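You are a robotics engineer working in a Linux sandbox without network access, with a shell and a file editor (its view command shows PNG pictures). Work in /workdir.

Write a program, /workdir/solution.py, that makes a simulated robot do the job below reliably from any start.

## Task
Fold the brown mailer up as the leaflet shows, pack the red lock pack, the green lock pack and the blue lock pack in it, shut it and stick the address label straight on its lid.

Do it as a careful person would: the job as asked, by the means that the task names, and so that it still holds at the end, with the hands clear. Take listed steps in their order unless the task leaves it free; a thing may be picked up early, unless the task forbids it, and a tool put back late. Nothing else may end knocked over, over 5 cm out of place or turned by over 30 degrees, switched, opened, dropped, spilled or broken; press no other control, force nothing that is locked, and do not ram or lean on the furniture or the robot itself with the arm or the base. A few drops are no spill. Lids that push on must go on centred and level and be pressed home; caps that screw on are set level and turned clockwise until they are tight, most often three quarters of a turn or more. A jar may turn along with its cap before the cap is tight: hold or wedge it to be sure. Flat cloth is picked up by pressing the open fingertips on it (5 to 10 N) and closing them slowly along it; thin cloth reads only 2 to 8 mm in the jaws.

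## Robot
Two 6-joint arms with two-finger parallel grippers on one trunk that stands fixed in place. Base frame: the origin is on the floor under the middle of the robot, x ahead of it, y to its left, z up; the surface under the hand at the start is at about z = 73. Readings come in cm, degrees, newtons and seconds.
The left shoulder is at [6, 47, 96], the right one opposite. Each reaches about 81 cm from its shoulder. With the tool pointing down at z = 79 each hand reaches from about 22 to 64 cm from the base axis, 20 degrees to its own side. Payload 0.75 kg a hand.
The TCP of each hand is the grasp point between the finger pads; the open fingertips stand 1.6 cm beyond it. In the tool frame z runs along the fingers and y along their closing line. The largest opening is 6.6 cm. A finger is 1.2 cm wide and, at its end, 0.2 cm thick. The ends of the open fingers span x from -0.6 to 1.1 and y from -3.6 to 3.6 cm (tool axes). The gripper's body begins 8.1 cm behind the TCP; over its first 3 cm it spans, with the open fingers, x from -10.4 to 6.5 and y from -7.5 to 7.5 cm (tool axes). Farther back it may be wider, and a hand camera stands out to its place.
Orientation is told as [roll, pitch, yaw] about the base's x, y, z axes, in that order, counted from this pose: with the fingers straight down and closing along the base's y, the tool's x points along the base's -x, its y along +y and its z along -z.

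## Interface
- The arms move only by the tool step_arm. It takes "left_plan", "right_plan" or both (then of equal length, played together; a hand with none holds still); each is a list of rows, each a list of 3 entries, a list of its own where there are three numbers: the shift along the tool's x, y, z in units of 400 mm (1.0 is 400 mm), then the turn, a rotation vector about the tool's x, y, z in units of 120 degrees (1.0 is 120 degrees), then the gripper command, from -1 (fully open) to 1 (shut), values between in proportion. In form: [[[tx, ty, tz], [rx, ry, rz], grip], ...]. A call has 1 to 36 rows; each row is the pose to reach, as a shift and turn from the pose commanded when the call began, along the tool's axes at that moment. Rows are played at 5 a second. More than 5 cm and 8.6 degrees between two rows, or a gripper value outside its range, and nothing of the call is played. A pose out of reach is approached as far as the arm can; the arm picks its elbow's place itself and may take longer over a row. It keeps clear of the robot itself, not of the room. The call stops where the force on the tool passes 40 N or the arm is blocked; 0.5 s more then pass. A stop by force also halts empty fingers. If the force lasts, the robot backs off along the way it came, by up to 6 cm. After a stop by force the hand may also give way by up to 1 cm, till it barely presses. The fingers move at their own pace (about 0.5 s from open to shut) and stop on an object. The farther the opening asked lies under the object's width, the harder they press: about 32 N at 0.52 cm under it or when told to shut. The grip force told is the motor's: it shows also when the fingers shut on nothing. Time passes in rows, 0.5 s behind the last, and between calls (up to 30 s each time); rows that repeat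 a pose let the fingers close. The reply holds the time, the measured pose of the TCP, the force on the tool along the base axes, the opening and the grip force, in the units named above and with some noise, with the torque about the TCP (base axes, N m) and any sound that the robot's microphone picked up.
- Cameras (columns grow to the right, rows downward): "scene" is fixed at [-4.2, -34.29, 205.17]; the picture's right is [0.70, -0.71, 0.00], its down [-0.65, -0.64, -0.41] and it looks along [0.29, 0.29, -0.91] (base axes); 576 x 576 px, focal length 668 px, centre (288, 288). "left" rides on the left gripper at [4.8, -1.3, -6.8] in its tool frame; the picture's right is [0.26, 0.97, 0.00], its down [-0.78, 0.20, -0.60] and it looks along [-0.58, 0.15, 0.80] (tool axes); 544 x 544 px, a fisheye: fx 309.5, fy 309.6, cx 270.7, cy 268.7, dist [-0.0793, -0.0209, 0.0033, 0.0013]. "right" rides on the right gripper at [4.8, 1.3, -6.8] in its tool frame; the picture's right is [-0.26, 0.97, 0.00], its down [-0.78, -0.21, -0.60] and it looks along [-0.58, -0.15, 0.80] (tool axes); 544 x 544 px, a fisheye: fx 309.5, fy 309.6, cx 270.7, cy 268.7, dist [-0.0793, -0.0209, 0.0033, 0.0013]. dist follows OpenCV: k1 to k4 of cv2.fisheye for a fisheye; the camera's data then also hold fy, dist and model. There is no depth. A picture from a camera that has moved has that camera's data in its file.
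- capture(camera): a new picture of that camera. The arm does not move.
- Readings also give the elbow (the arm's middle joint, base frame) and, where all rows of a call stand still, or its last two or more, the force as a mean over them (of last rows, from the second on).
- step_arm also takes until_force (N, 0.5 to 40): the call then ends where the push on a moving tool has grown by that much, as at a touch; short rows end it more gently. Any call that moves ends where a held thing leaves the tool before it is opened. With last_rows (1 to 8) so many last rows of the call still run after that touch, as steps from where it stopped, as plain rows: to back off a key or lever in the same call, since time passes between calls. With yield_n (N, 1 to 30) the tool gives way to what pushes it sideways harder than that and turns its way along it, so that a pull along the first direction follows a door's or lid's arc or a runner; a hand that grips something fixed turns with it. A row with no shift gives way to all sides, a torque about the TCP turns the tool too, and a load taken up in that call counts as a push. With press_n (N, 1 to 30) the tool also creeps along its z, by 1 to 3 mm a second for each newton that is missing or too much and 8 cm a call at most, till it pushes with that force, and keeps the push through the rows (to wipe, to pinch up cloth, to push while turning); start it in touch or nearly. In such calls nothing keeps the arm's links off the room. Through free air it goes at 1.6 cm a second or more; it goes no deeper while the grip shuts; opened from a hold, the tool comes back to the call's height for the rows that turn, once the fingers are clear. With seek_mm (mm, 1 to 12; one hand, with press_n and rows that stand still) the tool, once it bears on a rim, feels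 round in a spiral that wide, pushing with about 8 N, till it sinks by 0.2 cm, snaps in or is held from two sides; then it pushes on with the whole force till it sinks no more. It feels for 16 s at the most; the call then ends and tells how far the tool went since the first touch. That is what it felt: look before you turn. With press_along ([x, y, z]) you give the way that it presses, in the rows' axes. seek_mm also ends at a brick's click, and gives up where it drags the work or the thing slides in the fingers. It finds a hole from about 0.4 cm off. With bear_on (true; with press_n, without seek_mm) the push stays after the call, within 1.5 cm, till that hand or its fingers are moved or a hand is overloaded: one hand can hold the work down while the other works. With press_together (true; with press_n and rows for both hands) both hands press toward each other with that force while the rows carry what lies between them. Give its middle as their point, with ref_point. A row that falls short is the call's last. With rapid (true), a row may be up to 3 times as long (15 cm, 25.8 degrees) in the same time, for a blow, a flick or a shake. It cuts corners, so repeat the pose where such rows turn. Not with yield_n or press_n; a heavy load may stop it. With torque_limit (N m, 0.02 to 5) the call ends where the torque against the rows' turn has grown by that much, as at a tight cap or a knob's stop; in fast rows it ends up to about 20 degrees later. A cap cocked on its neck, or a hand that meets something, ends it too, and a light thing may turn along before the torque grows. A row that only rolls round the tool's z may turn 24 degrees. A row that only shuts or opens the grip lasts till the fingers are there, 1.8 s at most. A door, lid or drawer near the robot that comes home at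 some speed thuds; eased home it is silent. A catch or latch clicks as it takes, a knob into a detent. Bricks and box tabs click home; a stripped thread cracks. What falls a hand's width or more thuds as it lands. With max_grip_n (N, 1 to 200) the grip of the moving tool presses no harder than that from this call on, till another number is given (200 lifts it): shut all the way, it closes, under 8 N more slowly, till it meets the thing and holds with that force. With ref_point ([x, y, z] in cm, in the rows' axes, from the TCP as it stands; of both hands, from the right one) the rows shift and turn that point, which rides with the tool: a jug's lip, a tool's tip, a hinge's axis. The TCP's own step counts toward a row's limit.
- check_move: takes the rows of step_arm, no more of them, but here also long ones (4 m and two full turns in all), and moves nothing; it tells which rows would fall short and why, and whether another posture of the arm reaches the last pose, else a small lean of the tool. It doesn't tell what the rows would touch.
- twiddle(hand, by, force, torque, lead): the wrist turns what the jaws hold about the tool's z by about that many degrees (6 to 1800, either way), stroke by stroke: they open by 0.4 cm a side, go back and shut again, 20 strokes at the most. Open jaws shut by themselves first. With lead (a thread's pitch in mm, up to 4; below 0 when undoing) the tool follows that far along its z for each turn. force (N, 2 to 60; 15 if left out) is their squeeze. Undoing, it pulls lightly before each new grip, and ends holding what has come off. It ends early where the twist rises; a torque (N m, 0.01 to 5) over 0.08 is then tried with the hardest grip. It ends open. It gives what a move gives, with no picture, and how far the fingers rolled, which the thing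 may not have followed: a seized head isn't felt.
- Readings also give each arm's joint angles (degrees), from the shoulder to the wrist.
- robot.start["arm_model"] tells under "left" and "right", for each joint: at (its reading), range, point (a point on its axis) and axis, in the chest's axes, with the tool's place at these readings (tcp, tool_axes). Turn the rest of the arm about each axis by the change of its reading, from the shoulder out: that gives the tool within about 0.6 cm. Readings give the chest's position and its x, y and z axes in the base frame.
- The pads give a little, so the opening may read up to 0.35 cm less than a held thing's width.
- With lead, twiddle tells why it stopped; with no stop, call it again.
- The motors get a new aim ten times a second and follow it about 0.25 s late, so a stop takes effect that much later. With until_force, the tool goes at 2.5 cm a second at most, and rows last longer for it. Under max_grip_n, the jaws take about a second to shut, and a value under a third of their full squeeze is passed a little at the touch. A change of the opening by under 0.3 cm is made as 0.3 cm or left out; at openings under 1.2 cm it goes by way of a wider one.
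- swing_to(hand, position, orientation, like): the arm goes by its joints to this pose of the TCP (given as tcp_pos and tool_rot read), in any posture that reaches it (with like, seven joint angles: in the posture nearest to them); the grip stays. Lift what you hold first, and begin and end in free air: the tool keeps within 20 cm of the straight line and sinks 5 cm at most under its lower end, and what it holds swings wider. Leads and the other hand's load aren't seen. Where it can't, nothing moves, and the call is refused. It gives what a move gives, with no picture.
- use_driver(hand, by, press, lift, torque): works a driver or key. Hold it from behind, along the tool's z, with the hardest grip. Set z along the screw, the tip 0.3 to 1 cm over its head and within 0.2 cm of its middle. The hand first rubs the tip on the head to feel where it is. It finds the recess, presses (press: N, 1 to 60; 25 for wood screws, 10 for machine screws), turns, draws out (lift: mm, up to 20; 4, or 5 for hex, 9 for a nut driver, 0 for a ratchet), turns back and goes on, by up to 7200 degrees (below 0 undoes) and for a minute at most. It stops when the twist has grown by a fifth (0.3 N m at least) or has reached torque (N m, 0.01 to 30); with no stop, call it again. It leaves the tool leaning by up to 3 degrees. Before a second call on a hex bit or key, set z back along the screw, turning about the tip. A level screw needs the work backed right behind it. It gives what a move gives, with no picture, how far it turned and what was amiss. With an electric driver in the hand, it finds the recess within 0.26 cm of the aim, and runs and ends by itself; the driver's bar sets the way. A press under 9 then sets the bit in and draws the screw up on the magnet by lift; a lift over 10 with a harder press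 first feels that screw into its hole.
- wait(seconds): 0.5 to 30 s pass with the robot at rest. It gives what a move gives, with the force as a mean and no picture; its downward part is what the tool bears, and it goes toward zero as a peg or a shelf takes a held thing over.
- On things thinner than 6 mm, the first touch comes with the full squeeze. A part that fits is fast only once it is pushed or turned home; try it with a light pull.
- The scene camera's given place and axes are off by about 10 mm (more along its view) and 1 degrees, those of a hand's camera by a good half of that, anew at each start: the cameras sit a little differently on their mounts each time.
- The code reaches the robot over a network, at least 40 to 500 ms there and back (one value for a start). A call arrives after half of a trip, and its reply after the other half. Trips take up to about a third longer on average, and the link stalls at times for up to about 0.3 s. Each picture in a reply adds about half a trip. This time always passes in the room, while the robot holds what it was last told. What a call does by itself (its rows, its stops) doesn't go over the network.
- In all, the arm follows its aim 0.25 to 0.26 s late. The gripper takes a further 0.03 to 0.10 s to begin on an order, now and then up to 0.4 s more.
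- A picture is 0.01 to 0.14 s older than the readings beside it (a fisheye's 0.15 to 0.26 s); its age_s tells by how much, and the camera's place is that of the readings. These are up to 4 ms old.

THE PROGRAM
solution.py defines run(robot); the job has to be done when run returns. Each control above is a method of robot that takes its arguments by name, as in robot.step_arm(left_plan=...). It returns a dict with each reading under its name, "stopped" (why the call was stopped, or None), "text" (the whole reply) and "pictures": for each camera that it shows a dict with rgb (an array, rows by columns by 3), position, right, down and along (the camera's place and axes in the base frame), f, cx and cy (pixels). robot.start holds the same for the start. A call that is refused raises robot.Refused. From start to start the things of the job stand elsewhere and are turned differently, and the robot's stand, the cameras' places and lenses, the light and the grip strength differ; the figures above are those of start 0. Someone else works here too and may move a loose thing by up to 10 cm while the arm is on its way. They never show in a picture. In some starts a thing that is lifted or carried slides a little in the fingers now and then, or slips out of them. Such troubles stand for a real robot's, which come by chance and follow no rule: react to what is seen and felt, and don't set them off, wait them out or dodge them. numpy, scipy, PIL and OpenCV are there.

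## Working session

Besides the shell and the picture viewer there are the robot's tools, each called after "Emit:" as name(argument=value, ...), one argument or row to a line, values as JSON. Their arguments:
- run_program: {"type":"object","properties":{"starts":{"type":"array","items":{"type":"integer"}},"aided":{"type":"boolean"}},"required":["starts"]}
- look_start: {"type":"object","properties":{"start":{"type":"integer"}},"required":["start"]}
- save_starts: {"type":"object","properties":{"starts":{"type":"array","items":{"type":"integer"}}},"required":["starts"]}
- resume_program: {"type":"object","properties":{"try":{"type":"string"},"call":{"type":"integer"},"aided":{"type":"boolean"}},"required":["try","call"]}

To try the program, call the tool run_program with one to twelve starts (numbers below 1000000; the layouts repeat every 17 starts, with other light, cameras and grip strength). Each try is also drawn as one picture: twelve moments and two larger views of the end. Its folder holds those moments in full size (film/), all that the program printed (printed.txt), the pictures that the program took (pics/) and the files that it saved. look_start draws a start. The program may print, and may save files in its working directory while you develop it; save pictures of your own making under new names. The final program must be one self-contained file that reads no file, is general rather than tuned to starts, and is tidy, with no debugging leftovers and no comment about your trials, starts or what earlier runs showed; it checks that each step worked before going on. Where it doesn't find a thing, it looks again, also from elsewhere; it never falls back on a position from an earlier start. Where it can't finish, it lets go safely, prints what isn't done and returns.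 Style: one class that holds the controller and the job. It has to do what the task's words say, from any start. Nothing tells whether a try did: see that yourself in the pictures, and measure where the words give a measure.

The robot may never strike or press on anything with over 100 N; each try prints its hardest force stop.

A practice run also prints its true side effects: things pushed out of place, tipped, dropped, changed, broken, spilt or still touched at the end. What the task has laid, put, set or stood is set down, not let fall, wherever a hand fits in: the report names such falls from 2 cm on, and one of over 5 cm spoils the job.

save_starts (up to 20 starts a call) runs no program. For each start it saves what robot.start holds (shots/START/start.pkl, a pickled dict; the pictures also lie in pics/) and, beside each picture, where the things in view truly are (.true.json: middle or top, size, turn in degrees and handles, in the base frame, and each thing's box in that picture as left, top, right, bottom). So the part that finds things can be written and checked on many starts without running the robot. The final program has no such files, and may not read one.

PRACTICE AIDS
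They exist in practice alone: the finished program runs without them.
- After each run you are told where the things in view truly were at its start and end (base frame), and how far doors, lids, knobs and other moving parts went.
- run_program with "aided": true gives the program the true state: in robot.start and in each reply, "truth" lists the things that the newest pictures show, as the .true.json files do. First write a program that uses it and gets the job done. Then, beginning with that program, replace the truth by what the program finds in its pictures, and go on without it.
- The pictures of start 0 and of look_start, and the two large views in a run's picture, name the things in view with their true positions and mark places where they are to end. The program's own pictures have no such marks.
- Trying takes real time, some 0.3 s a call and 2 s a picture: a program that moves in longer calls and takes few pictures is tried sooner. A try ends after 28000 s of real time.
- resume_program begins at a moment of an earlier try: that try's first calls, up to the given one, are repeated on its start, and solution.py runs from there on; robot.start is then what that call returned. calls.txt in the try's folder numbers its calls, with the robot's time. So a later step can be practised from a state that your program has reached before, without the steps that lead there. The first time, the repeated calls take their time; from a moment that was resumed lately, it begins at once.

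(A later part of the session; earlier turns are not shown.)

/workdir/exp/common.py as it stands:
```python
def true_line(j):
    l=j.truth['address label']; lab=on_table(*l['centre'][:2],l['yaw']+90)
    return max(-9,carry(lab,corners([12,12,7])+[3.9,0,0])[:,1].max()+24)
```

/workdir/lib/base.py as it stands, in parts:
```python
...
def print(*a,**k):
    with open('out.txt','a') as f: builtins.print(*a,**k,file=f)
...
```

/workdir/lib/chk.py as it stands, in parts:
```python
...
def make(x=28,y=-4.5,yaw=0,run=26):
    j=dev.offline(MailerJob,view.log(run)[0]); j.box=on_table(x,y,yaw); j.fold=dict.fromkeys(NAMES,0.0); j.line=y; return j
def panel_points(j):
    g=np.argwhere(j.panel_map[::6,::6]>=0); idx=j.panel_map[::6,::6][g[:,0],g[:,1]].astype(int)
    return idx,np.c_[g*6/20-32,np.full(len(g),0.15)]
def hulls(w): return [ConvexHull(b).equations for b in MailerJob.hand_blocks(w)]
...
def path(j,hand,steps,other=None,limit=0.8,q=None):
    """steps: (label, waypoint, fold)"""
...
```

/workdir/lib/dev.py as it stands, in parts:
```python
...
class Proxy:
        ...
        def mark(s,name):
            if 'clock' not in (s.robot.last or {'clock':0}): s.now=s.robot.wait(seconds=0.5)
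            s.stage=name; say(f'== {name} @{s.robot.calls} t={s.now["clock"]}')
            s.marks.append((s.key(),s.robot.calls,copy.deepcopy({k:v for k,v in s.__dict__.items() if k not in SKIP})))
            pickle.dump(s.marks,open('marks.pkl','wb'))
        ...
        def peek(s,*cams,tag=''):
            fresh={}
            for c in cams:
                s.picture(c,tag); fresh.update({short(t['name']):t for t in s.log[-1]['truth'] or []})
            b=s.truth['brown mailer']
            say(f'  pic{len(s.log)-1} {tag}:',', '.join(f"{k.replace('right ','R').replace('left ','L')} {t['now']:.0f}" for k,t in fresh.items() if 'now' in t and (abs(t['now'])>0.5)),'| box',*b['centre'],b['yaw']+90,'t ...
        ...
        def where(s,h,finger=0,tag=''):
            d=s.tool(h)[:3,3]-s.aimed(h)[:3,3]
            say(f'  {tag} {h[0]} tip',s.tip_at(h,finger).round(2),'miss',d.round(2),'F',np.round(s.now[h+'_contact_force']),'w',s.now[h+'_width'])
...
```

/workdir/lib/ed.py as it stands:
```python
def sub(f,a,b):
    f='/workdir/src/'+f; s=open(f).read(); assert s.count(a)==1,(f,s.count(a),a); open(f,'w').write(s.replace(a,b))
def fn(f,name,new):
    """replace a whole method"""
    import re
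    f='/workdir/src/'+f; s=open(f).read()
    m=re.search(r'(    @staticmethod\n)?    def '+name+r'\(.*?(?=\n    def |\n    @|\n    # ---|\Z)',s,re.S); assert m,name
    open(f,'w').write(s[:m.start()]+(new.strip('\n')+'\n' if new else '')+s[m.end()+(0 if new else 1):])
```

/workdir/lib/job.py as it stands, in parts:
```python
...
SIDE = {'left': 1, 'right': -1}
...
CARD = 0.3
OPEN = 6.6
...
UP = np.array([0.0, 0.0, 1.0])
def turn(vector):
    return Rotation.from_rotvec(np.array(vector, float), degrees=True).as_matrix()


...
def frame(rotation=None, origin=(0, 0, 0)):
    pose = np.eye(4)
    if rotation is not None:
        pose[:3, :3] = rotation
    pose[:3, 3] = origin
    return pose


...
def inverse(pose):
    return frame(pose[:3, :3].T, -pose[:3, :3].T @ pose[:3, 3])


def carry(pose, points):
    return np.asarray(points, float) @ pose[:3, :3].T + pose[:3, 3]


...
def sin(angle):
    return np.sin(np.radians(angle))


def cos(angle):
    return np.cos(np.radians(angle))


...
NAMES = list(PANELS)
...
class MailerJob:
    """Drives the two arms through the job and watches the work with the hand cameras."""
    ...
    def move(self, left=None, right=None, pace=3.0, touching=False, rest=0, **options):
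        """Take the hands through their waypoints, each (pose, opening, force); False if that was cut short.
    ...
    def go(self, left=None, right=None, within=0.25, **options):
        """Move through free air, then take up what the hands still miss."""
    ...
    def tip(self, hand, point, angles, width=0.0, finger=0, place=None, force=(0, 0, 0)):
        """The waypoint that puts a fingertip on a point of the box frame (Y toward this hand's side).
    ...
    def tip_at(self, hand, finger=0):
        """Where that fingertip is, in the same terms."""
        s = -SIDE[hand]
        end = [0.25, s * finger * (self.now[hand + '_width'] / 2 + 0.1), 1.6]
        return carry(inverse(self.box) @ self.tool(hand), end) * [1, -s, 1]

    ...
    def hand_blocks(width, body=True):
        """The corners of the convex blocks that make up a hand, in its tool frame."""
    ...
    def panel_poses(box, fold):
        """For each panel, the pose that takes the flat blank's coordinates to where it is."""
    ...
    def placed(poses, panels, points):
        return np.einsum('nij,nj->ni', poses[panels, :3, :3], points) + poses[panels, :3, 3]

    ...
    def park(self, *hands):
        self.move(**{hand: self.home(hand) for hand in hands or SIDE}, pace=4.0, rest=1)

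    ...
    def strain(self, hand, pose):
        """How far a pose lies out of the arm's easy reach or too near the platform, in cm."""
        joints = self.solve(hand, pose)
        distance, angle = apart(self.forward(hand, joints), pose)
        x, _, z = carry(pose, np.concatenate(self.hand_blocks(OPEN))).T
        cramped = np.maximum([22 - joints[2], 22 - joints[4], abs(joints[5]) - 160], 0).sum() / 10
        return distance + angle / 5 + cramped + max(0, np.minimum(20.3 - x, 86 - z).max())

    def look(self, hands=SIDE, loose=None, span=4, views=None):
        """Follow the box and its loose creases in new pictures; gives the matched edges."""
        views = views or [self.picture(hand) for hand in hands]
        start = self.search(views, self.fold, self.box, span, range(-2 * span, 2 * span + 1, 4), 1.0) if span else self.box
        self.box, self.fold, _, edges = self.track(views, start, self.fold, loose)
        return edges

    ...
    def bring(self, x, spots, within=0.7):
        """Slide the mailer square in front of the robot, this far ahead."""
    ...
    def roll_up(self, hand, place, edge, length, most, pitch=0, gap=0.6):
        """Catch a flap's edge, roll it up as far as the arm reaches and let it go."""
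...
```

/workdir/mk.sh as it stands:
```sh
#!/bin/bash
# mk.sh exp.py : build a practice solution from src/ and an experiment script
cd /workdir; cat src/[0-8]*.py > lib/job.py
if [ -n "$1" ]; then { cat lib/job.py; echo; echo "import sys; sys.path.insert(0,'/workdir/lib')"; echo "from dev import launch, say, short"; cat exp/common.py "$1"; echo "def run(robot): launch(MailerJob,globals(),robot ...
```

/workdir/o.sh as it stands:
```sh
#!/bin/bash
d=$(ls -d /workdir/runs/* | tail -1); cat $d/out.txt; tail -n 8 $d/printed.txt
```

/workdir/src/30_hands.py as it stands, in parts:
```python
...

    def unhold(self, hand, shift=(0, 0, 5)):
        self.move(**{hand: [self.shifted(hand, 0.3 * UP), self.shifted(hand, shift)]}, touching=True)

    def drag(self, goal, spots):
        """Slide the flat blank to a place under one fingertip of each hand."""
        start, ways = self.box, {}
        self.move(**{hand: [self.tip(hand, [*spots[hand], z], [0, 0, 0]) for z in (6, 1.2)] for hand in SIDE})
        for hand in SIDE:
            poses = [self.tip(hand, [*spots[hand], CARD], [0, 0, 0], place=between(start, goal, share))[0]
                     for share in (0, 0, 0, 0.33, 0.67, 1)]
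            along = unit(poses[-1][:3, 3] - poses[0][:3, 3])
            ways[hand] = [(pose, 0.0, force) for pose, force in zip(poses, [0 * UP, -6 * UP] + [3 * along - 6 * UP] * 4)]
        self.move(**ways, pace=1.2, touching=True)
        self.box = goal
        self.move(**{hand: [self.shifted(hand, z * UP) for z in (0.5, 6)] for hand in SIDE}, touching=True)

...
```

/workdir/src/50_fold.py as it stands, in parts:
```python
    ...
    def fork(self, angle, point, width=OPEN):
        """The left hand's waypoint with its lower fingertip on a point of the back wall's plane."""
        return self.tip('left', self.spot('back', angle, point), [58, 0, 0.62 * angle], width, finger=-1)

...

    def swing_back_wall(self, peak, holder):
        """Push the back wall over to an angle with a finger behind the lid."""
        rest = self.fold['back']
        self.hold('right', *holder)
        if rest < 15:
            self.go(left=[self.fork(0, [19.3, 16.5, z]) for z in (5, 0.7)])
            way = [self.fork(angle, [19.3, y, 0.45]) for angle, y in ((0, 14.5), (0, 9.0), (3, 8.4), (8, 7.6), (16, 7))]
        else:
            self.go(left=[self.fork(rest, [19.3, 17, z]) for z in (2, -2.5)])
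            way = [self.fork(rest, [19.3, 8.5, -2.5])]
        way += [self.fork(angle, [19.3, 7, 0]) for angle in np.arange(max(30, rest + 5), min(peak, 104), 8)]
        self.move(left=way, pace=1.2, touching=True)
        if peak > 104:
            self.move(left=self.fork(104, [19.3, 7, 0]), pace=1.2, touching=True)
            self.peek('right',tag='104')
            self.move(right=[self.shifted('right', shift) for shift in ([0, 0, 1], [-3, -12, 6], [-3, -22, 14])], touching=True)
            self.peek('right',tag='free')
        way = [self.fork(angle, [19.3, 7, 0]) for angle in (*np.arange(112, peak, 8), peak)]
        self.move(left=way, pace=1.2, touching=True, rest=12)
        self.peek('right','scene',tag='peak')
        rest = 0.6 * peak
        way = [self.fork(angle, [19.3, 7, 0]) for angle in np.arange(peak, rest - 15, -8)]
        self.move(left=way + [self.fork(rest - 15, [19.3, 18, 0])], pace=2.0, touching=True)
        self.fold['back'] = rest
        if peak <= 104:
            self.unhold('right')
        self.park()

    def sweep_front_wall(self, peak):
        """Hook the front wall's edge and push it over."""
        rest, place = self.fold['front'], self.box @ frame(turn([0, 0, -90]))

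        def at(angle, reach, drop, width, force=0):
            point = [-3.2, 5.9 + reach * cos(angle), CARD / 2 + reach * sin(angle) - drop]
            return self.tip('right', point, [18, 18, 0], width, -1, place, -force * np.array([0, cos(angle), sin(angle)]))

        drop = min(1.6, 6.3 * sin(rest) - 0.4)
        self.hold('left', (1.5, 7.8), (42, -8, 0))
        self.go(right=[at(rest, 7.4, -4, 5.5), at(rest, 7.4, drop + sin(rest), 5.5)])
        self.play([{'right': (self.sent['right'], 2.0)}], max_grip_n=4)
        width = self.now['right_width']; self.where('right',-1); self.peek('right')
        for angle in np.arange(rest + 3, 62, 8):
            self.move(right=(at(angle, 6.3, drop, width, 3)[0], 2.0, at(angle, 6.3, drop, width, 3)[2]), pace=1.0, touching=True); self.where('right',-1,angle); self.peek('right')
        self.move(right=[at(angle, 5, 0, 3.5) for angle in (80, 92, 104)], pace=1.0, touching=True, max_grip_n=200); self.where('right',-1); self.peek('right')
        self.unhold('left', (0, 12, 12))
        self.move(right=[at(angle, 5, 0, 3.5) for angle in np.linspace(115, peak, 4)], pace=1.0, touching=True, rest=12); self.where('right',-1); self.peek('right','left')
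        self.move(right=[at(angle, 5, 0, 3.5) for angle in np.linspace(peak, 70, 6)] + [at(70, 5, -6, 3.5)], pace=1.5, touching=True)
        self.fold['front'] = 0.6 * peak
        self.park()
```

```bash
cd /workdir; cat > tmp/ed1.py <<'E'
import sys; sys.path.insert(0,'lib')
from ed import *
sub('30_hands.py','    def unhold(','''    def clamp(self, hand, press=22):
        """Press this hand's side wall on the table with both open fingertips, so that the blank cannot turn."""
        def at(tilt, height, force=0):
            return self.tip(hand, [0.5, 20, height], [8, tilt, -90], OPEN, force=-force * UP)

        self.move(**{hand: [at(4, 6), at(4, 1.5)]})
        heights = []
        for tilt in (4, -4):
            self.move(**{hand: [at(tilt, 0.55), at(tilt, 0.55, 10)]}, pace=1.0, touching=True)
            heights.append(min(self.tip_at(hand, finger)[2] for finger in (-1, 1)))
        tilt = np.clip(np.degrees((heights[1] - heights[0]) / (OPEN + 0.2)), -3, 3)
        self.move(**{hand: at(tilt, np.mean(heights), press)}, touching=True)
        say('   clamp',hand,np.round(heights,2),round(tilt,1),[round(self.tip_at(hand,f)[2],2) for f in (1,-1)],self.now[hand+'_contact_force'],self.now[hand+'_torque'])

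    def unhold(''')
fn('50_fold.py','swing_back_wall','''
    def swing_back_wall(self, peak):
        """Push the back wall over to an angle with a finger behind the lid."""
        rest, x = self.fold['back'], 19.3 if peak < 100 else 18.2
        if rest < 15:
            self.go(left=[self.fork(0, [x, 16.5, z]) for z in (5, 0.7)])
            way = [self.fork(angle, [x, y, 0.45]) for angle, y in ((0, 14.5), (0, 9.0), (3, 8.4), (8, 7.6), (16, 7))]
        else:
            self.go(left=[self.fork(rest, [x, 17, z]) for z in (2, -2.0)])
            way = [self.fork(rest, [x, 8.5, -2.0])]
        way += [self.fork(angle, [x, 7, 0]) for angle in (*np.arange(max(30, rest + 5), peak, 8), peak)]
        self.move(left=way, pace=1.2, touching=True, rest=12)
        self.peek('scene',tag='peak')
        rest = 0.55 * peak
        way = [self.fork(angle, [x, 7, 0]) for angle in np.arange(peak, rest - 15, -8)]
        self.move(left=way + [self.fork(rest - 15, [x, 18, 0])], pace=2.0, touching=True)
        self.fold['back'] = rest
''')
fn('50_fold.py','sweep_front_wall','''
    def front_hook(self, angle, reach, drop=0.0):
        """The right hand's waypoint with its near fingertip behind the front wall."""
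        point = [2.5, 5.9 + reach * cos(angle), CARD / 2 + reach * sin(angle) - drop]
        lean, width = np.interp(angle, [20, 70, 150], [0, 18, 14]), np.interp(angle, [40, 100], [OPEN, 2.0])
        return self.tip('right', point, [lean, 12, 0], width, -1, self.box @ frame(turn([0, 0, -90])))

    def sweep_front_wall(self, peak):
        """Hook the front wall's edge and push it over."""
        rest = self.fold['front']
        drop = min(1.5, 6.3 * sin(rest) - 0.5)
        self.go(right=[self.front_hook(rest, 7.3, down) for down in (-4, drop + sin(rest))])
        way = [self.front_hook(angle, 5.9, drop - 0.4 * sin(angle)) for angle in np.arange(rest, 66, 8)]
        self.move(right=way, pace=0.8, touching=True); self.where('right',-1); self.peek('scene')
        way = [self.front_hook(angle, 5.0) for angle in np.linspace(80, peak, 7)]
        self.move(right=way, pace=1.0, touching=True, rest=12); self.where('right',-1); self.peek('scene')
        way = [self.front_hook(angle, 5.0) for angle in np.linspace(peak, 70, 6)] + [self.front_hook(70, 5, -6)]
        self.move(right=way, pace=1.5, touching=True)
        self.fold['front'] = 0.58 * peak
''')
E
python3 tmp/ed1.py; ./mk.sh; cat > tmp/p4.py <<'E'
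import sys; sys.path.insert(0,'/workdir/lib')
from chk import *
for x in (27.7,37.5):
  j=make(x,1); print('x',x)
  for h in SIDE:
    H=j.tip(h,[0.5,20,0.3],[8,0,-90],6.6); path(j,h,[(h+'clamp',H,{'back':b}) for b in (110,)],limit=2)
H=j.tip('right',[0.5,20,0.3],[8,0,-90],6.6)
S=[(th,j.fork(th,[18.2,Y,z]),{'back':b,'left wing':18}) for th,Y,z,b in ((42,17,2,42),(42,17,-2,42),(42,8.5,-2,42),(60,7,0,60),(104,7,0,104),(150,7,0,150),(70,7,0,87),(70,18,0,87))]
path(j,'left',S,H)
H=j.tip('left',[0.5,20,0.3],[8,0,-90],6.6); j.fold['back']=87
path(j,'right',[(a,j.front_hook(a,r,d),{'front':a}) for a,r,d in ((17,7.3,1.6),(17,5.9,1.3),(40,5.9,1.1),(65,5.9,1),(80,5,0),(100,5,0),(125,5,0),(150,5,0))],H,limit=1.5)
E
python3 tmp/p4.py
```

```text
x 27.7
leftclamp reach 0.0 q [ 46  24 128  14  23 123] table 6.7 plat 2.6 xmax 36  {'f+:Linner': -0.1, 'f-:Linner': -0.1, 'fish:Lwing': 1.3}
rightclamp reach 0.0 q [ 48  25 125  13  25 127] table 6.7 plat 2.6 xmax 36  {'f+:Rinner': -0.1, 'f-:Rinner': -0.1, 'fish:Rwing': 1.5}
x 37.5
leftclamp reach 0.0 q [ 35  32 110  12  34 116] table 6.7 plat 12.4 xmax 46  {'f+:Linner': -0.1, 'f-:Linner': -0.1, 'fish:Lwing': 1.3}
rightclamp reach 0.0 q [ 38  33 107  11  35 119] table 6.7 plat 12.4 xmax 46  {'f+:Rinner': -0.1, 'f-:Rinner': -0.1, 'fish:Rwing': 1.5}
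      42 reach 0.0 q [ 16  37  93  73  59 -57] table 10.4 plat 24.8 xmax 62 hands 29.0 {}
      42 reach 0.0 q [ 15  45  85  72  60 -57] table 7.5 plat 27.5 xmax 64 hands 28.6 {}
      42 reach 0.0 q [ 24  49  76  73  54 -49] table 7.5 plat 27.5 xmax 64 hands 20.2 {}
      60 reach 0.0 q [ 28  39  88  76  50 -61] table 11.3 plat 22.8 xmax 59 hands 19.5 {'f+:lid': -0.4, 'f+:Lwing': -0.6, 's+:Lwing': -0.3}
     104 reach 0.0 q [  34   26  113   90   44 -103] table 11.9 plat 11.9 xmax 46 hands 20.6 {'f+:lid': -0.3, 'f+:Lwing': -0.2}
     150 reach 0.0 q [  42   30  128  117   46 -161] table 5.2 plat 3.7 xmax 37 hands 21.0 {'f+:lid': -0.2, 'f+:Lwing': -0.2}
      70 reach 0.0 q [ 29  35  94  78  49 -70] table 12.2 plat 20.7 xmax 56 hands 19.8 {'f-:lid': 0.1, 'f-:tuck': -0.2}
      70 reach 0.0 q [ 16  29 106  75  58 -79] table 12.2 plat 20.7 xmax 56 hands 30.7 {}
      17 reach 0.0 q [ 62  41  91   9  38 145] table 6.8 plat 2.4 xmax 36 hands 12.9 {'f+:base': 0.3, 'f+:front': 0.1, 'f-:front': 0.8}
      17 reach 0.0 q [ 60  42  89  10  39 143] table 6.7 plat 3.8 xmax 37 hands 12.9 {'f+:base': 0.1, 'f+:front': 0.9, 'f-:front': -0.4}
      40 reach 0.0 q [ 62  38  92  -1  37 152] table 8.6 plat 3.5 xmax 37 hands 13.2 {'f-:front': -0.3}
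      65 reach 0.0 q [ 64  35  94 -16  34 165] table 9.6 plat 3.3 xmax 36 hands 13.3 {'f-:front': 0.0}
      80 reach 0.0 q [ 64  35  94 -18  34 165] table 10.1 plat 3.8 xmax 37 hands 13.4 {'f-:front': -0.2}
     100 reach 0.0 q [ 62  36  92 -15  35 161] table 10.2 plat 4.7 xmax 38 hands 13.4 {'f+:front': 1.4, 'f-:front': -0.2}
     125 reach 0.0 q [ 60  38  88 -11  36 156] table 9.5 plat 7.0 xmax 41 hands 13.3 {'f+:front': 1.0, 'f-:front': -0.2}
     150 reach 0.0 q [ 58  42  85  -9  35 152] table 8.0 plat 8.6 xmax 42 hands 13.1 {'f+:front': 0.7, 'f-:front': -0.2, 'rail:lid': 1.3, 'rail:Rwing': 1.3}
```

```bash
cd /workdir; cat > exp/e21.py <<'E'
def script(j):
    S={h:(1,18.5) for h in SIDE}
    if j.stage=='wing':
        j.clamp('right'); j.swing_back_wall(85); j.unhold('right'); j.park(); j.look(loose={'back':15,'left wing':8,'lid':4}); j.mark('half')
    if j.stage=='half':
        j.bring(37.5,S); j.look(loose={'back':10}); j.mark('half2')
    if j.stage=='half2':
        for k in range(4):
            peak=j.fold['front']+j.roll_up('right',j.box@frame(turn([0,0,-90])),(3.2,12.2),6.3,40,pitch=12,gap=0.4)
            j.fold['front']=max(j.fold['front'],0.5*(peak-13)); j.park('right'); j.look(loose={'front':8,'back':5})
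            if j.fold['front']>11: break
        j.mark('front0')
    if j.stage=='front0':
        j.clamp('right'); j.swing_back_wall(150); j.unhold('right'); j.park(); j.look(loose={'back':15,'left wing':8,'lid':4,'front':5}); j.mark('back')
    if j.stage=='back':
        j.clamp('left'); j.sweep_front_wall(150); j.unhold('left'); j.park(); j.look(loose={'front':15,'back':5}); j.peek('scene'); j.mark('front')
E
./mk.sh exp/e21.py
```

```text
(no output)
```

Emit:
resume_program(
  try="039_start4",
  call=84,
  aided=true,
)

```text
start 4: the program ran to its end; ended at 258 s after 38 calls; force stops 0; side effects: none; picture: runs/042_start4/film.png
truly, at the start (base frame, cm): brown mailer middle [28.7, -3.6, 73.1], turned -103.0 degrees; red lock pack middle [26.3, 26.7, 74.0], turned -96.0 degrees; brown mailer inside top [29.1, -3.6, 73.3], turned -103.0 degrees; green lock pack middle [37.5, 25.1, 74.0], turned 89.0 degrees; blue lock pack middle [45.9, 14.7, 74.0], turned -88.0 degrees; address label middle [49.5, -35.0, 80.5], turned -111.0 degrees; brown mailer left inner wall middle [33.1, 15.4, 73.1], turned to 0.0 degrees (shut 90.0, open 0.0); brown mailer left wall top middle [32.3, 12.0, 73.1], turned to 0.0 degrees (shut 90.0, open 0.0); brown mailer left back ear middle [40.0, 5.7, 73.1], turned to 0.0 degrees (shut 90.0, open 0.0); brown mailer left outer wall middle [31.5, 8.6, 73.1], turned to -0.0 degrees (shut 90.0, open 0.0); brown mailer right back ear middle [34.7, -16.9, 73.1], turned to 0.0 degrees (shut 90.0, open 0.0); brown mailer left lid wing middle [48.6, 2.6, 73.1], turned to 0.0 degrees (shut 90.0, open 0.0); brown mailer right outer wall middle [25.8, -15.7, 73.1], turned to -0.0 degrees (shut 90.0, open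 0.0); brown mailer right wall top middle [25.0, -19.1, 73.1], turned to 0.0 degrees (shut 90.0, open 0.0); brown mailer back wall middle [37.5, -5.6, 73.1], turned to -0.0 degrees (shut 90.0, open 0.0); brown mailer right inner wall middle [24.3, -22.5, 73.1], turned to 0.0 degrees (shut 90.0, open 0.0)
truly, at the end (base frame, cm): brown mailer middle [36.9, 0.5, 73.2], turned -87.0 degrees; red lock pack middle [55.7, 18.9, 76.0], turned 180.0 degrees; brown mailer inside top [37.3, 0.6, 73.3], turned -87.0 degrees; green lock pack middle [55.7, 19.8, 74.0], turned -179.0 degrees; blue lock pack middle [56.9, 27.0, 74.0], turned 0.0 degrees; address label middle [49.5, -35.0, 80.5], turned -111.0 degrees; brown mailer right inner wall middle [37.9, -18.8, 73.1], turned to 0.2 degrees (shut 90.0, open 0.0); brown mailer left lid wing middle [52.3, 11.7, 80.0], turned to 18.5 degrees (shut 90.0, open 0.0); brown mailer right wall top middle [37.7, -15.4, 73.2], turned to -0.2 degrees (shut 90.0, open 0.0); brown mailer right back ear middle [45.9, -10.6, 74.7], turned to 0.7 degrees (shut 90.0, open 0.0); brown mailer left inner wall middle [36.0, 19.9, 73.2], turned to 0.1 degrees (shut 90.0, open 0.0); brown mailer left back ear middle [44.8, 12.6, 74.7], turned to 0.2 degrees (shut 90.0, open 0.0); brown mailer right outer wall middle [37.5, -11.9, 73.2], turned to 0.0 degrees (shut 90.0, open 0.0); brown mailer left wall top middle [36.1, 16.5, 73.2], turned to -0.1 degrees (shut 90.0, open 0.0); brown mailer right lid wing middle [53.7, -9.2, 79.3], turned to 0.1 degrees (shut 90.0, open 0.0); brown mailer left outer wall middle [36.3, 13.0, 73.2], turned to 0.0 degrees (shut 90.0, open 0.0)
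truly, parts that move: brown mailer left inner wall turns from 90 (shut) to 0 (open) degrees: 0 at the start, 0 to 0.1 on the way, 0.1 at the end; brown mailer left wall top turns from 90 (shut) to 0 (open) degrees: 0 at the start, -0.1 to 0 on the way, -0.1 at the end; brown mailer left back ear turns from 90 (shut) to 0 (open) degrees: 0 at the start, 0 to 0.2 on the way, 0.2 at the end; brown mailer left outer wall turns from 90 (shut) to 0 (open) degrees: -0 at the start, -0 to -0 on the way, 0 at the end; brown mailer right back ear turns from 90 (shut) to 0 (open) degrees: 0 at the start, -1 to 0.7 on the way, 0.7 at the end; brown mailer left lid wing turns from 90 (shut) to 0 (open) degrees: 0 at the start, 0 to 27.6 on the way, 18.5 at the end; brown mailer right outer wall turns from 90 (shut) to 0 (open) degrees: -0 at the start, -0.2 to 2.2 on the way, 0 at the end; brown mailer right wall top turns from 90 (shut) to 0 (open) degrees: 0 at the start, -0.3 to 2.9 on the way, -0.2 at the end
```

```bash
cd /workdir; ./o.sh; python3 lib/view.py - "range(len(L))" 6 270
```

```text
resumed 0.02 039_start4 wing
   clamp right [0.27 0.28] 0.1 [np.float64(0.22), np.float64(0.27)] [-7.4, -8.9, 27.4] [0.11, -0.37, -0.14]
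  pic0 peak: Rinner 2, Lwing 28, Rtop 3, Router 2, lid 6, Rback ear -1, Rfront ear 2, back 75 | box 27.5 0.4 74.9 0.0 tilt 7
  look2 [27.7  0.7] -0.0 err [ 0.2  0.2 -0. ] good 499/535 back 35/None Lwing 18/19 lid 0/None
== half @98 t=201.0
  look4 [32.7  0.6] 11.9 err [ 0.3  0.4 -0.1] good 468/624
  look6 [35.5  0.6] 7.0 err [0.3 0.4 0. ] good 477/634
  look8 [36.3  1. ] 3.3 err [0.3 0.4 0.3] good 494/655
  look10 [37.2  0.9] 2.7 err [ 0.3  0.4 -0.3] good 499/660
Traceback (most recent call last):
  File "/workdir/lib/dev.py", line 93, in launch
    try: script(j)
         ~~~~~~^^^
  File "solution.py", line 1012, in script
    j.bring(37.5,S); j.look(loose={'back':10}); j.mark('half2')
    ~~~~~~~^^^^^^^^
  File "solution.py", line 789, in bring
    raise Failed('the mailer could not be brought into place')
<run_path>.Failed: the mailer could not be brought into place

end @122 t=257.0
```

View /workdir/tmp/a.png

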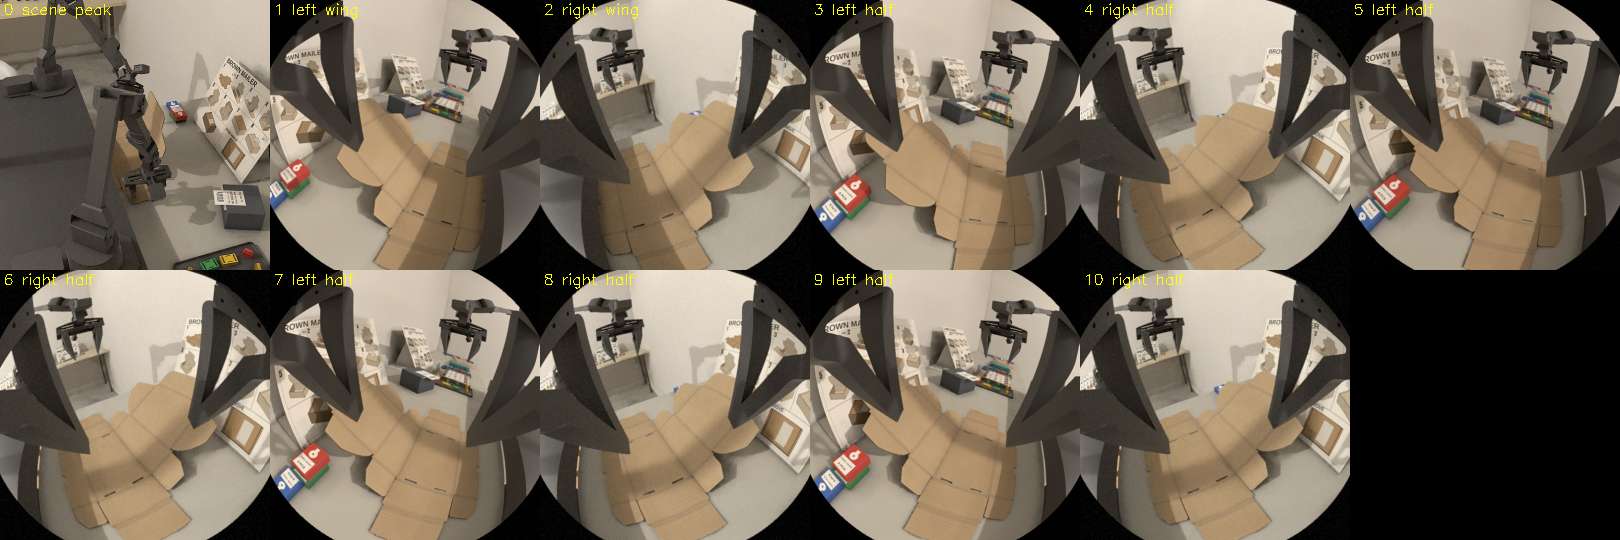

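```bash
cd /workdir; python3 - <<'E'
import sys; sys.path.insert(0,'lib')
from ed import *
sub('30_hands.py',"[0 * UP, -6 * UP] + [3 * along - 6 * UP] * 4","[0 * UP, -12 * UP] + [5 * along - 12 * UP] * 4")
sub('30_hands.py',"        self.box = goal\n","        self.box = goal; [self.where(h) for h in SIDE]\n")
E
sed -i 's/swing_back_wall(85)/swing_back_wall(95)/' exp/e21.py; ./mk.sh exp/e21.py
```

```text
(no output)
```

Emit:
resume_program(
  try="039_start4",
  call=84,
  aided=true,
)

```text
start 4: the program ran to its end; ended at 389 s after 83 calls; force stops 0; side effects: none; picture: runs/043_start4/film.png
truly, at the start (base frame, cm): brown mailer middle [28.7, -3.6, 73.1], turned -103.0 degrees; red lock pack middle [26.3, 26.7, 74.0], turned -96.0 degrees; brown mailer inside top [29.1, -3.6, 73.3], turned -103.0 degrees; green lock pack middle [37.5, 25.1, 74.0], turned 89.0 degrees; blue lock pack middle [45.9, 14.7, 74.0], turned -88.0 degrees; address label middle [49.5, -35.0, 80.5], turned -111.0 degrees; brown mailer left inner wall middle [33.1, 15.4, 73.1], turned to 0.0 degrees (shut 90.0, open 0.0); brown mailer left wall top middle [32.3, 12.0, 73.1], turned to 0.0 degrees (shut 90.0, open 0.0); brown mailer left back ear middle [40.0, 5.7, 73.1], turned to 0.0 degrees (shut 90.0, open 0.0); brown mailer left outer wall middle [31.5, 8.6, 73.1], turned to -0.0 degrees (shut 90.0, open 0.0); brown mailer right back ear middle [34.7, -16.9, 73.1], turned to 0.0 degrees (shut 90.0, open 0.0); brown mailer left lid wing middle [48.6, 2.6, 73.1], turned to 0.0 degrees (shut 90.0, open 0.0); brown mailer right outer wall middle [25.8, -15.7, 73.1], turned to -0.0 degrees (shut 90.0, open 0.0); brown mailer right wall top middle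 [25.0, -19.1, 73.1], turned to 0.0 degrees (shut 90.0, open 0.0); brown mailer back wall middle [37.5, -5.6, 73.1], turned to -0.0 degrees (shut 90.0, open 0.0); brown mailer right inner wall middle [24.3, -22.5, 73.1], turned to 0.0 degrees (shut 90.0, open 0.0)
truly, at the end (base frame, cm): brown mailer middle [45.6, 1.4, 73.2], turned -70.0 degrees; red lock pack middle [55.7, 18.9, 76.0], turned 180.0 degrees; brown mailer inside top [45.9, 1.5, 73.3], turned -70.0 degrees; green lock pack middle [55.7, 19.8, 74.0], turned -179.0 degrees; blue lock pack middle [56.9, 27.0, 74.0], turned 0.0 degrees; address label middle [49.5, -35.0, 80.5], turned -111.0 degrees; brown mailer left lid wing middle [49.2, 13.8, 85.1], turned to 18.6 degrees (shut 90.0, open 0.0); brown mailer tuck flap middle [54.8, 4.8, 93.3], turned to 0.2 degrees (shut 90.0, open 0.0); brown mailer left back ear middle [47.9, 14.6, 76.1], turned to -0.5 degrees (shut 90.0, open 0.0); brown mailer right front ear middle [41.3, -12.6, 74.0], turned to 0.6 degrees (shut 90.0, open 0.0); brown mailer left inner wall middle [38.8, 19.6, 73.1], turned to 0.1 degrees (shut 90.0, open 0.0); brown mailer left wall top middle [40.0, 16.4, 73.2], turned to -0.1 degrees (shut 90.0, open 0.0); brown mailer lid middle [53.5, 4.3, 84.9], turned to 6.6 degrees (shut 90.0, open 0.0); brown mailer left outer wall middle [41.2, 13.1, 73.2], turned to 0.0 degrees (shut 90.0, open 0.0); brown mailer right lid wing middle [57.2, -5.6, 85.0], turned to 0.1 degrees (shut 90.0, open 0.0); brown mailer left front ear middle [33.3, 9.2, 74.0], turned to 0.3 degrees (shut 90.0, open 0.0)
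truly, parts that move: brown mailer left inner wall turns from 90 (shut) to 0 (open) degrees: 0 at the start, 0 to 1.9 on the way, 0.1 at the end; brown mailer left wall top turns from 90 (shut) to 0 (open) degrees: 0 at the start, -0.4 to 2.2 on the way, -0.1 at the end; brown mailer left back ear turns from 90 (shut) to 0 (open) degrees: 0 at the start, -0.7 to 0.2 on the way, -0.5 at the end; brown mailer left outer wall turns from 90 (shut) to 0 (open) degrees: -0 at the start, -0.3 to 2.2 on the way, 0 at the end; brown mailer right back ear turns from 90 (shut) to 0 (open) degrees: 0 at the start, -9.6 to 0.3 on the way, -0.7 at the end; brown mailer left lid wing turns from 90 (shut) to 0 (open) degrees: 0 at the start, 0 to 28.5 on the way, 18.6 at the end; brown mailer right outer wall turns from 90 (shut) to 0 (open) degrees: -0 at the start, -0.1 to 2.4 on the way, -0 at the end; brown mailer right wall top turns from 90 (shut) to 0 (open) degrees: 0 at the start, -0.4 to 2.9 on the way, -0.4 at the end
```

```bash
cd /workdir; ./o.sh; python3 lib/view.py - "range(len(L))" 6 270
```

```text
resumed 0.02 039_start4 wing
   clamp right [0.27 0.27] 0.0 [np.float64(0.23), np.float64(0.26)] [-5.4, -6.5, 26.2] [0.13, 0.16, 0.04]
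  pic0 peak: Rinner 2, Lwing 28, Rtop 3, Router 2, Rback ear -2, lid 6, Rfront ear 2 | box 27.5 0.5 74.9 0.0 tilt 7
  look2 [27.7  0.8] 0.2 err [0.2 0.2 0.2] good 487/515 back 41/None Lwing 18/19 lid 1/None
== half @98 t=202.1
   l tip [ 1.36 18.84  0.05] miss [ 0.36  0.34 -0.25] F [-10.   5.  11.] w 0.0
   r tip [ 1.12 18.31  0.22] miss [ 0.12  0.19 -0.07] F [-11.  -7.  15.] w 0.0
  look4 [36.7  1.3] 0.7 err [ 0.4  0.3 -0.3] good 490/643
   l tip [ 1.28 18.8   0.05] miss [ 0.28  0.3  -0.25] F [-10.   9.  13.] w 0.0
   r tip [ 0.9  18.39  0.22] miss [-0.1   0.11 -0.08] F [-11.  -3.  16.] w 0.0
  look6 [37.4  1.1] 0.7 err [ 0.3  0.4 -0.3] good 507/660
  look8 [37.3  0.9] 0.6 err [ 0.2  0.2 -0.4] good 604/658 back 36/None
== half2 @113 t=233.2
   ?116 {'r platform': 0.1}
   roll 40 False 4.56
  look10 [37.8  1. ] -0.2 err [ 0.2  0.2 -0.2] good 604/669 front 3/None back 36/None
   roll 40 True 5.95
  look12 [38.3  1.2] -0.8 err [0.2 0.2 0.2] good 585/662 front 19/None back 36/None
== front0 @136 t=301.3
   clamp right [0.27 0.3 ] 0.2 [np.float64(0.25), np.float64(0.32)] [-8.9, -6.8, 25.5] [0.07, -0.81, -0.2]
   ?143 {'l leaflet': 1.2}
  pic13 peak: Lwing 19, lid 18, Rback ear -10, front 15 | box 37.9 1.0 73.2 0.0 tilt 0
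  look15 [38.   1.2] 0.5 err [ 0.1  0.2 -0.5] good 580/679 back 78/None Lwing 19/19 lid 7/7 front 20/None
== back @150 t=344.2
   clamp left [0.08 0.15] 0.6 [np.float64(0.05), np.float64(0.16)] [-11.7, 7.0, 28.0] [-0.04, -0.86, 0.15]
   r tip [-9.83  2.44  3.76] miss [-0.91  0.12 -0.35] F [ 2. 10. -6.] w 5.17
  pic16 : Linner 2, front 28, Ltop 2, Louter 2, Rfront ear 1, Lback ear -1, Lwing 19, back 77 | box 39.3 1.0 74.6 4.0 tilt 6
   r tip [-1.97  3.02  2.04] miss [-0.34 -0.47 -0.59] F [-10. -15.   5.] w 2.07
  pic17 : front 33, Rfront ear 1, Lwing 19, back 75 | box 45.7 1.5 73.2 20.0 tilt 0
  look19 [44.4  1.1] 15.6 err [-1.2 -0.3 -4.4] good 192/715 front 73/None back 73/None
  pic20 : Lwing 19, Rfront ear 1, lid 7 | box 45.6 1.4 73.2 20.0 tilt 0
== front @167 t=388.6
end @167 t=388.6
```

View /workdir/tmp/a.png

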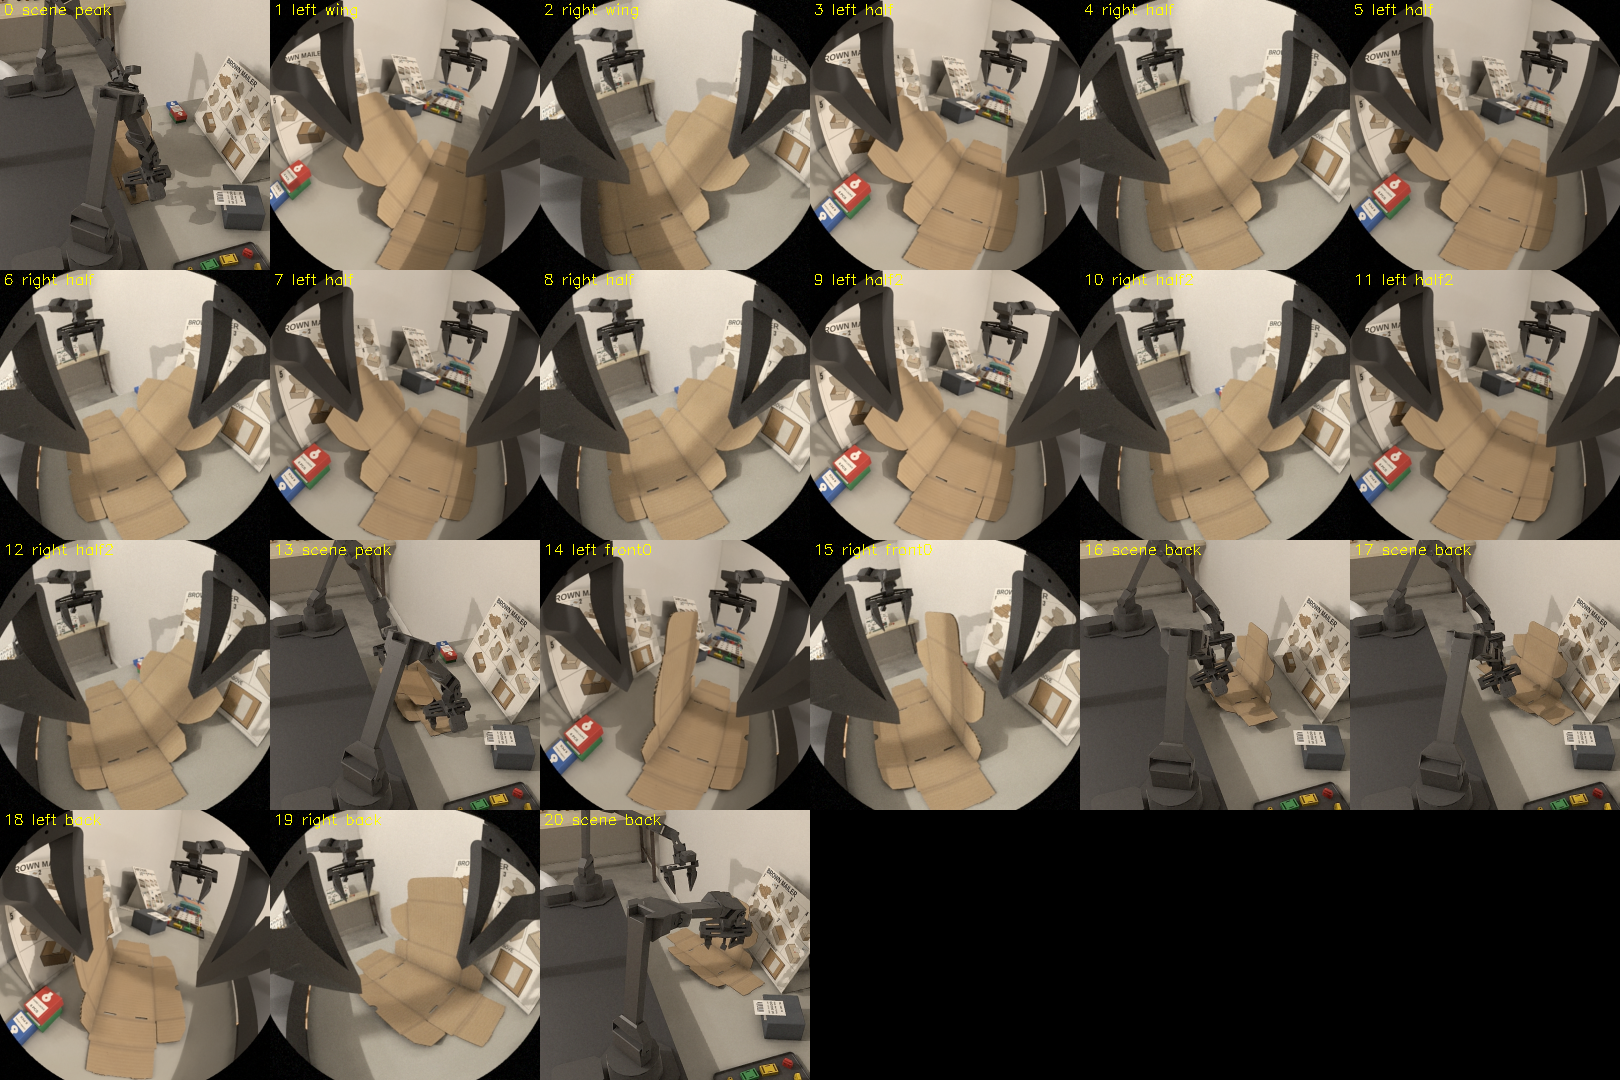

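```bash
cd /workdir; cat >> lib/chk.py <<'E'
_C={}
def cloud(j,folds,skip=()):
    idx,P=panel_points(j); keep=~np.isin(idx,[NAMES.index(n) for n in skip])
    W=np.concatenate([j.placed(j.panel_poses(j.box,{**j.fold,**f}),idx[keep],P[keep]) for f in folds])
    return W[W[:,2]>73.6]
def gap(W,pose,w):
    w=round(w,1)
    if w not in _C: _C[w]=hulls(w)
    T=carry(inverse(pose),W); T=T[(np.abs(T[:,1])<11)&(T[:,2]<4)&(T[:,0]<9)]
    return min((T@H[:,:3].T+H[:,3]).max(1).min() for H in _C[w])-0.15 if len(T) else 9
def low(pose,w):
    B=np.concatenate(MailerJob.hand_blocks(w)); return carry(pose,B[B[:,2]<0])[:,2].min()-73
E
cat > tmp/p5.py <<'E'
import sys; sys.path.insert(0,'/workdir/lib')
from chk import *
j=make(37.8,1); j.fold.update({'left wing':19,'lid':7})
for back in (80,36):
  j.fold['back']=back; j.fold['lid']=7*(back>50)
  W=cloud(j,[{'front':a} for a in range(20,146,12)]); out=[]
  for X in (1.5,3):
   for Y in (1,3,5):
    for l in (20,30,40,50):
     for a in (-20,-10,0,10):
      for s in (0,-30,-60,-90,30,60,90,150,180):
        p=j.tip('left',[X,Y,0.3],[l,a,s])[0]; g=min(gap(W,p,0),low(p,0)-1)
        if g>0.8:
            P=carry(p,np.concatenate(j.hand_blocks(0))); st=j.strain('left',p)
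            if st<0.2: out.append((round(P[:,1].min()-1,1),X,Y,l,a,s,round(g,1)))
  for Y in (1,3,5): print(back,[tuple(float(v) for v in o) for o in sorted([o for o in out if o[2]==Y],reverse=True)[:7]])
E
python3 tmp/p5.py
```

```text
80 []
80 []
80 []
36 [(-0.6, 1.5, 1.0, 30.0, 10.0, -90.0, 0.9), (-1.4, 3.0, 1.0, 30.0, 10.0, 150.0, 1.0), (-2.1, 3.0, 1.0, 20.0, 0.0, -90.0, 1.2), (-2.3, 3.0, 1.0, 20.0, 10.0, -90.0, 1.0), (-2.3, 1.5, 1.0, 20.0, 10.0, -90.0, 1.2), (-2.7, 3.0, 1.0, 20.0, 0.0, -60.0, 1.1), (-2.9, 3.0, 1.0, 20.0, 0.0, 180.0, 1.2)]
36 [(1.1, 3.0, 3.0, 30.0, 10.0, -60.0, 1.3), (0.6, 3.0, 3.0, 30.0, 10.0, 150.0, 1.0), (-0.1, 3.0, 3.0, 20.0, 0.0, -90.0, 1.4), (-0.3, 3.0, 3.0, 20.0, 10.0, -90.0, 0.9), (-0.3, 1.5, 3.0, 20.0, 10.0, -90.0, 1.2), (-0.7, 3.0, 3.0, 20.0, 10.0, -60.0, 1.2), (-0.7, 3.0, 3.0, 20.0, 0.0, -60.0, 1.2)]
36 [(4.8, 3.0, 5.0, 40.0, 0.0, 180.0, 0.9), (3.4, 1.5, 5.0, 30.0, 10.0, -90.0, 1.0), (3.1, 3.0, 5.0, 30.0, 10.0, -60.0, 1.3), (2.5, 3.0, 5.0, 30.0, 10.0, 30.0, 0.9), (2.3, 1.5, 5.0, 40.0, 10.0, 90.0, 1.0), (1.9, 3.0, 5.0, 20.0, 0.0, -90.0, 1.5), (1.7, 1.5, 5.0, 20.0, 10.0, -90.0, 1.1)]
```

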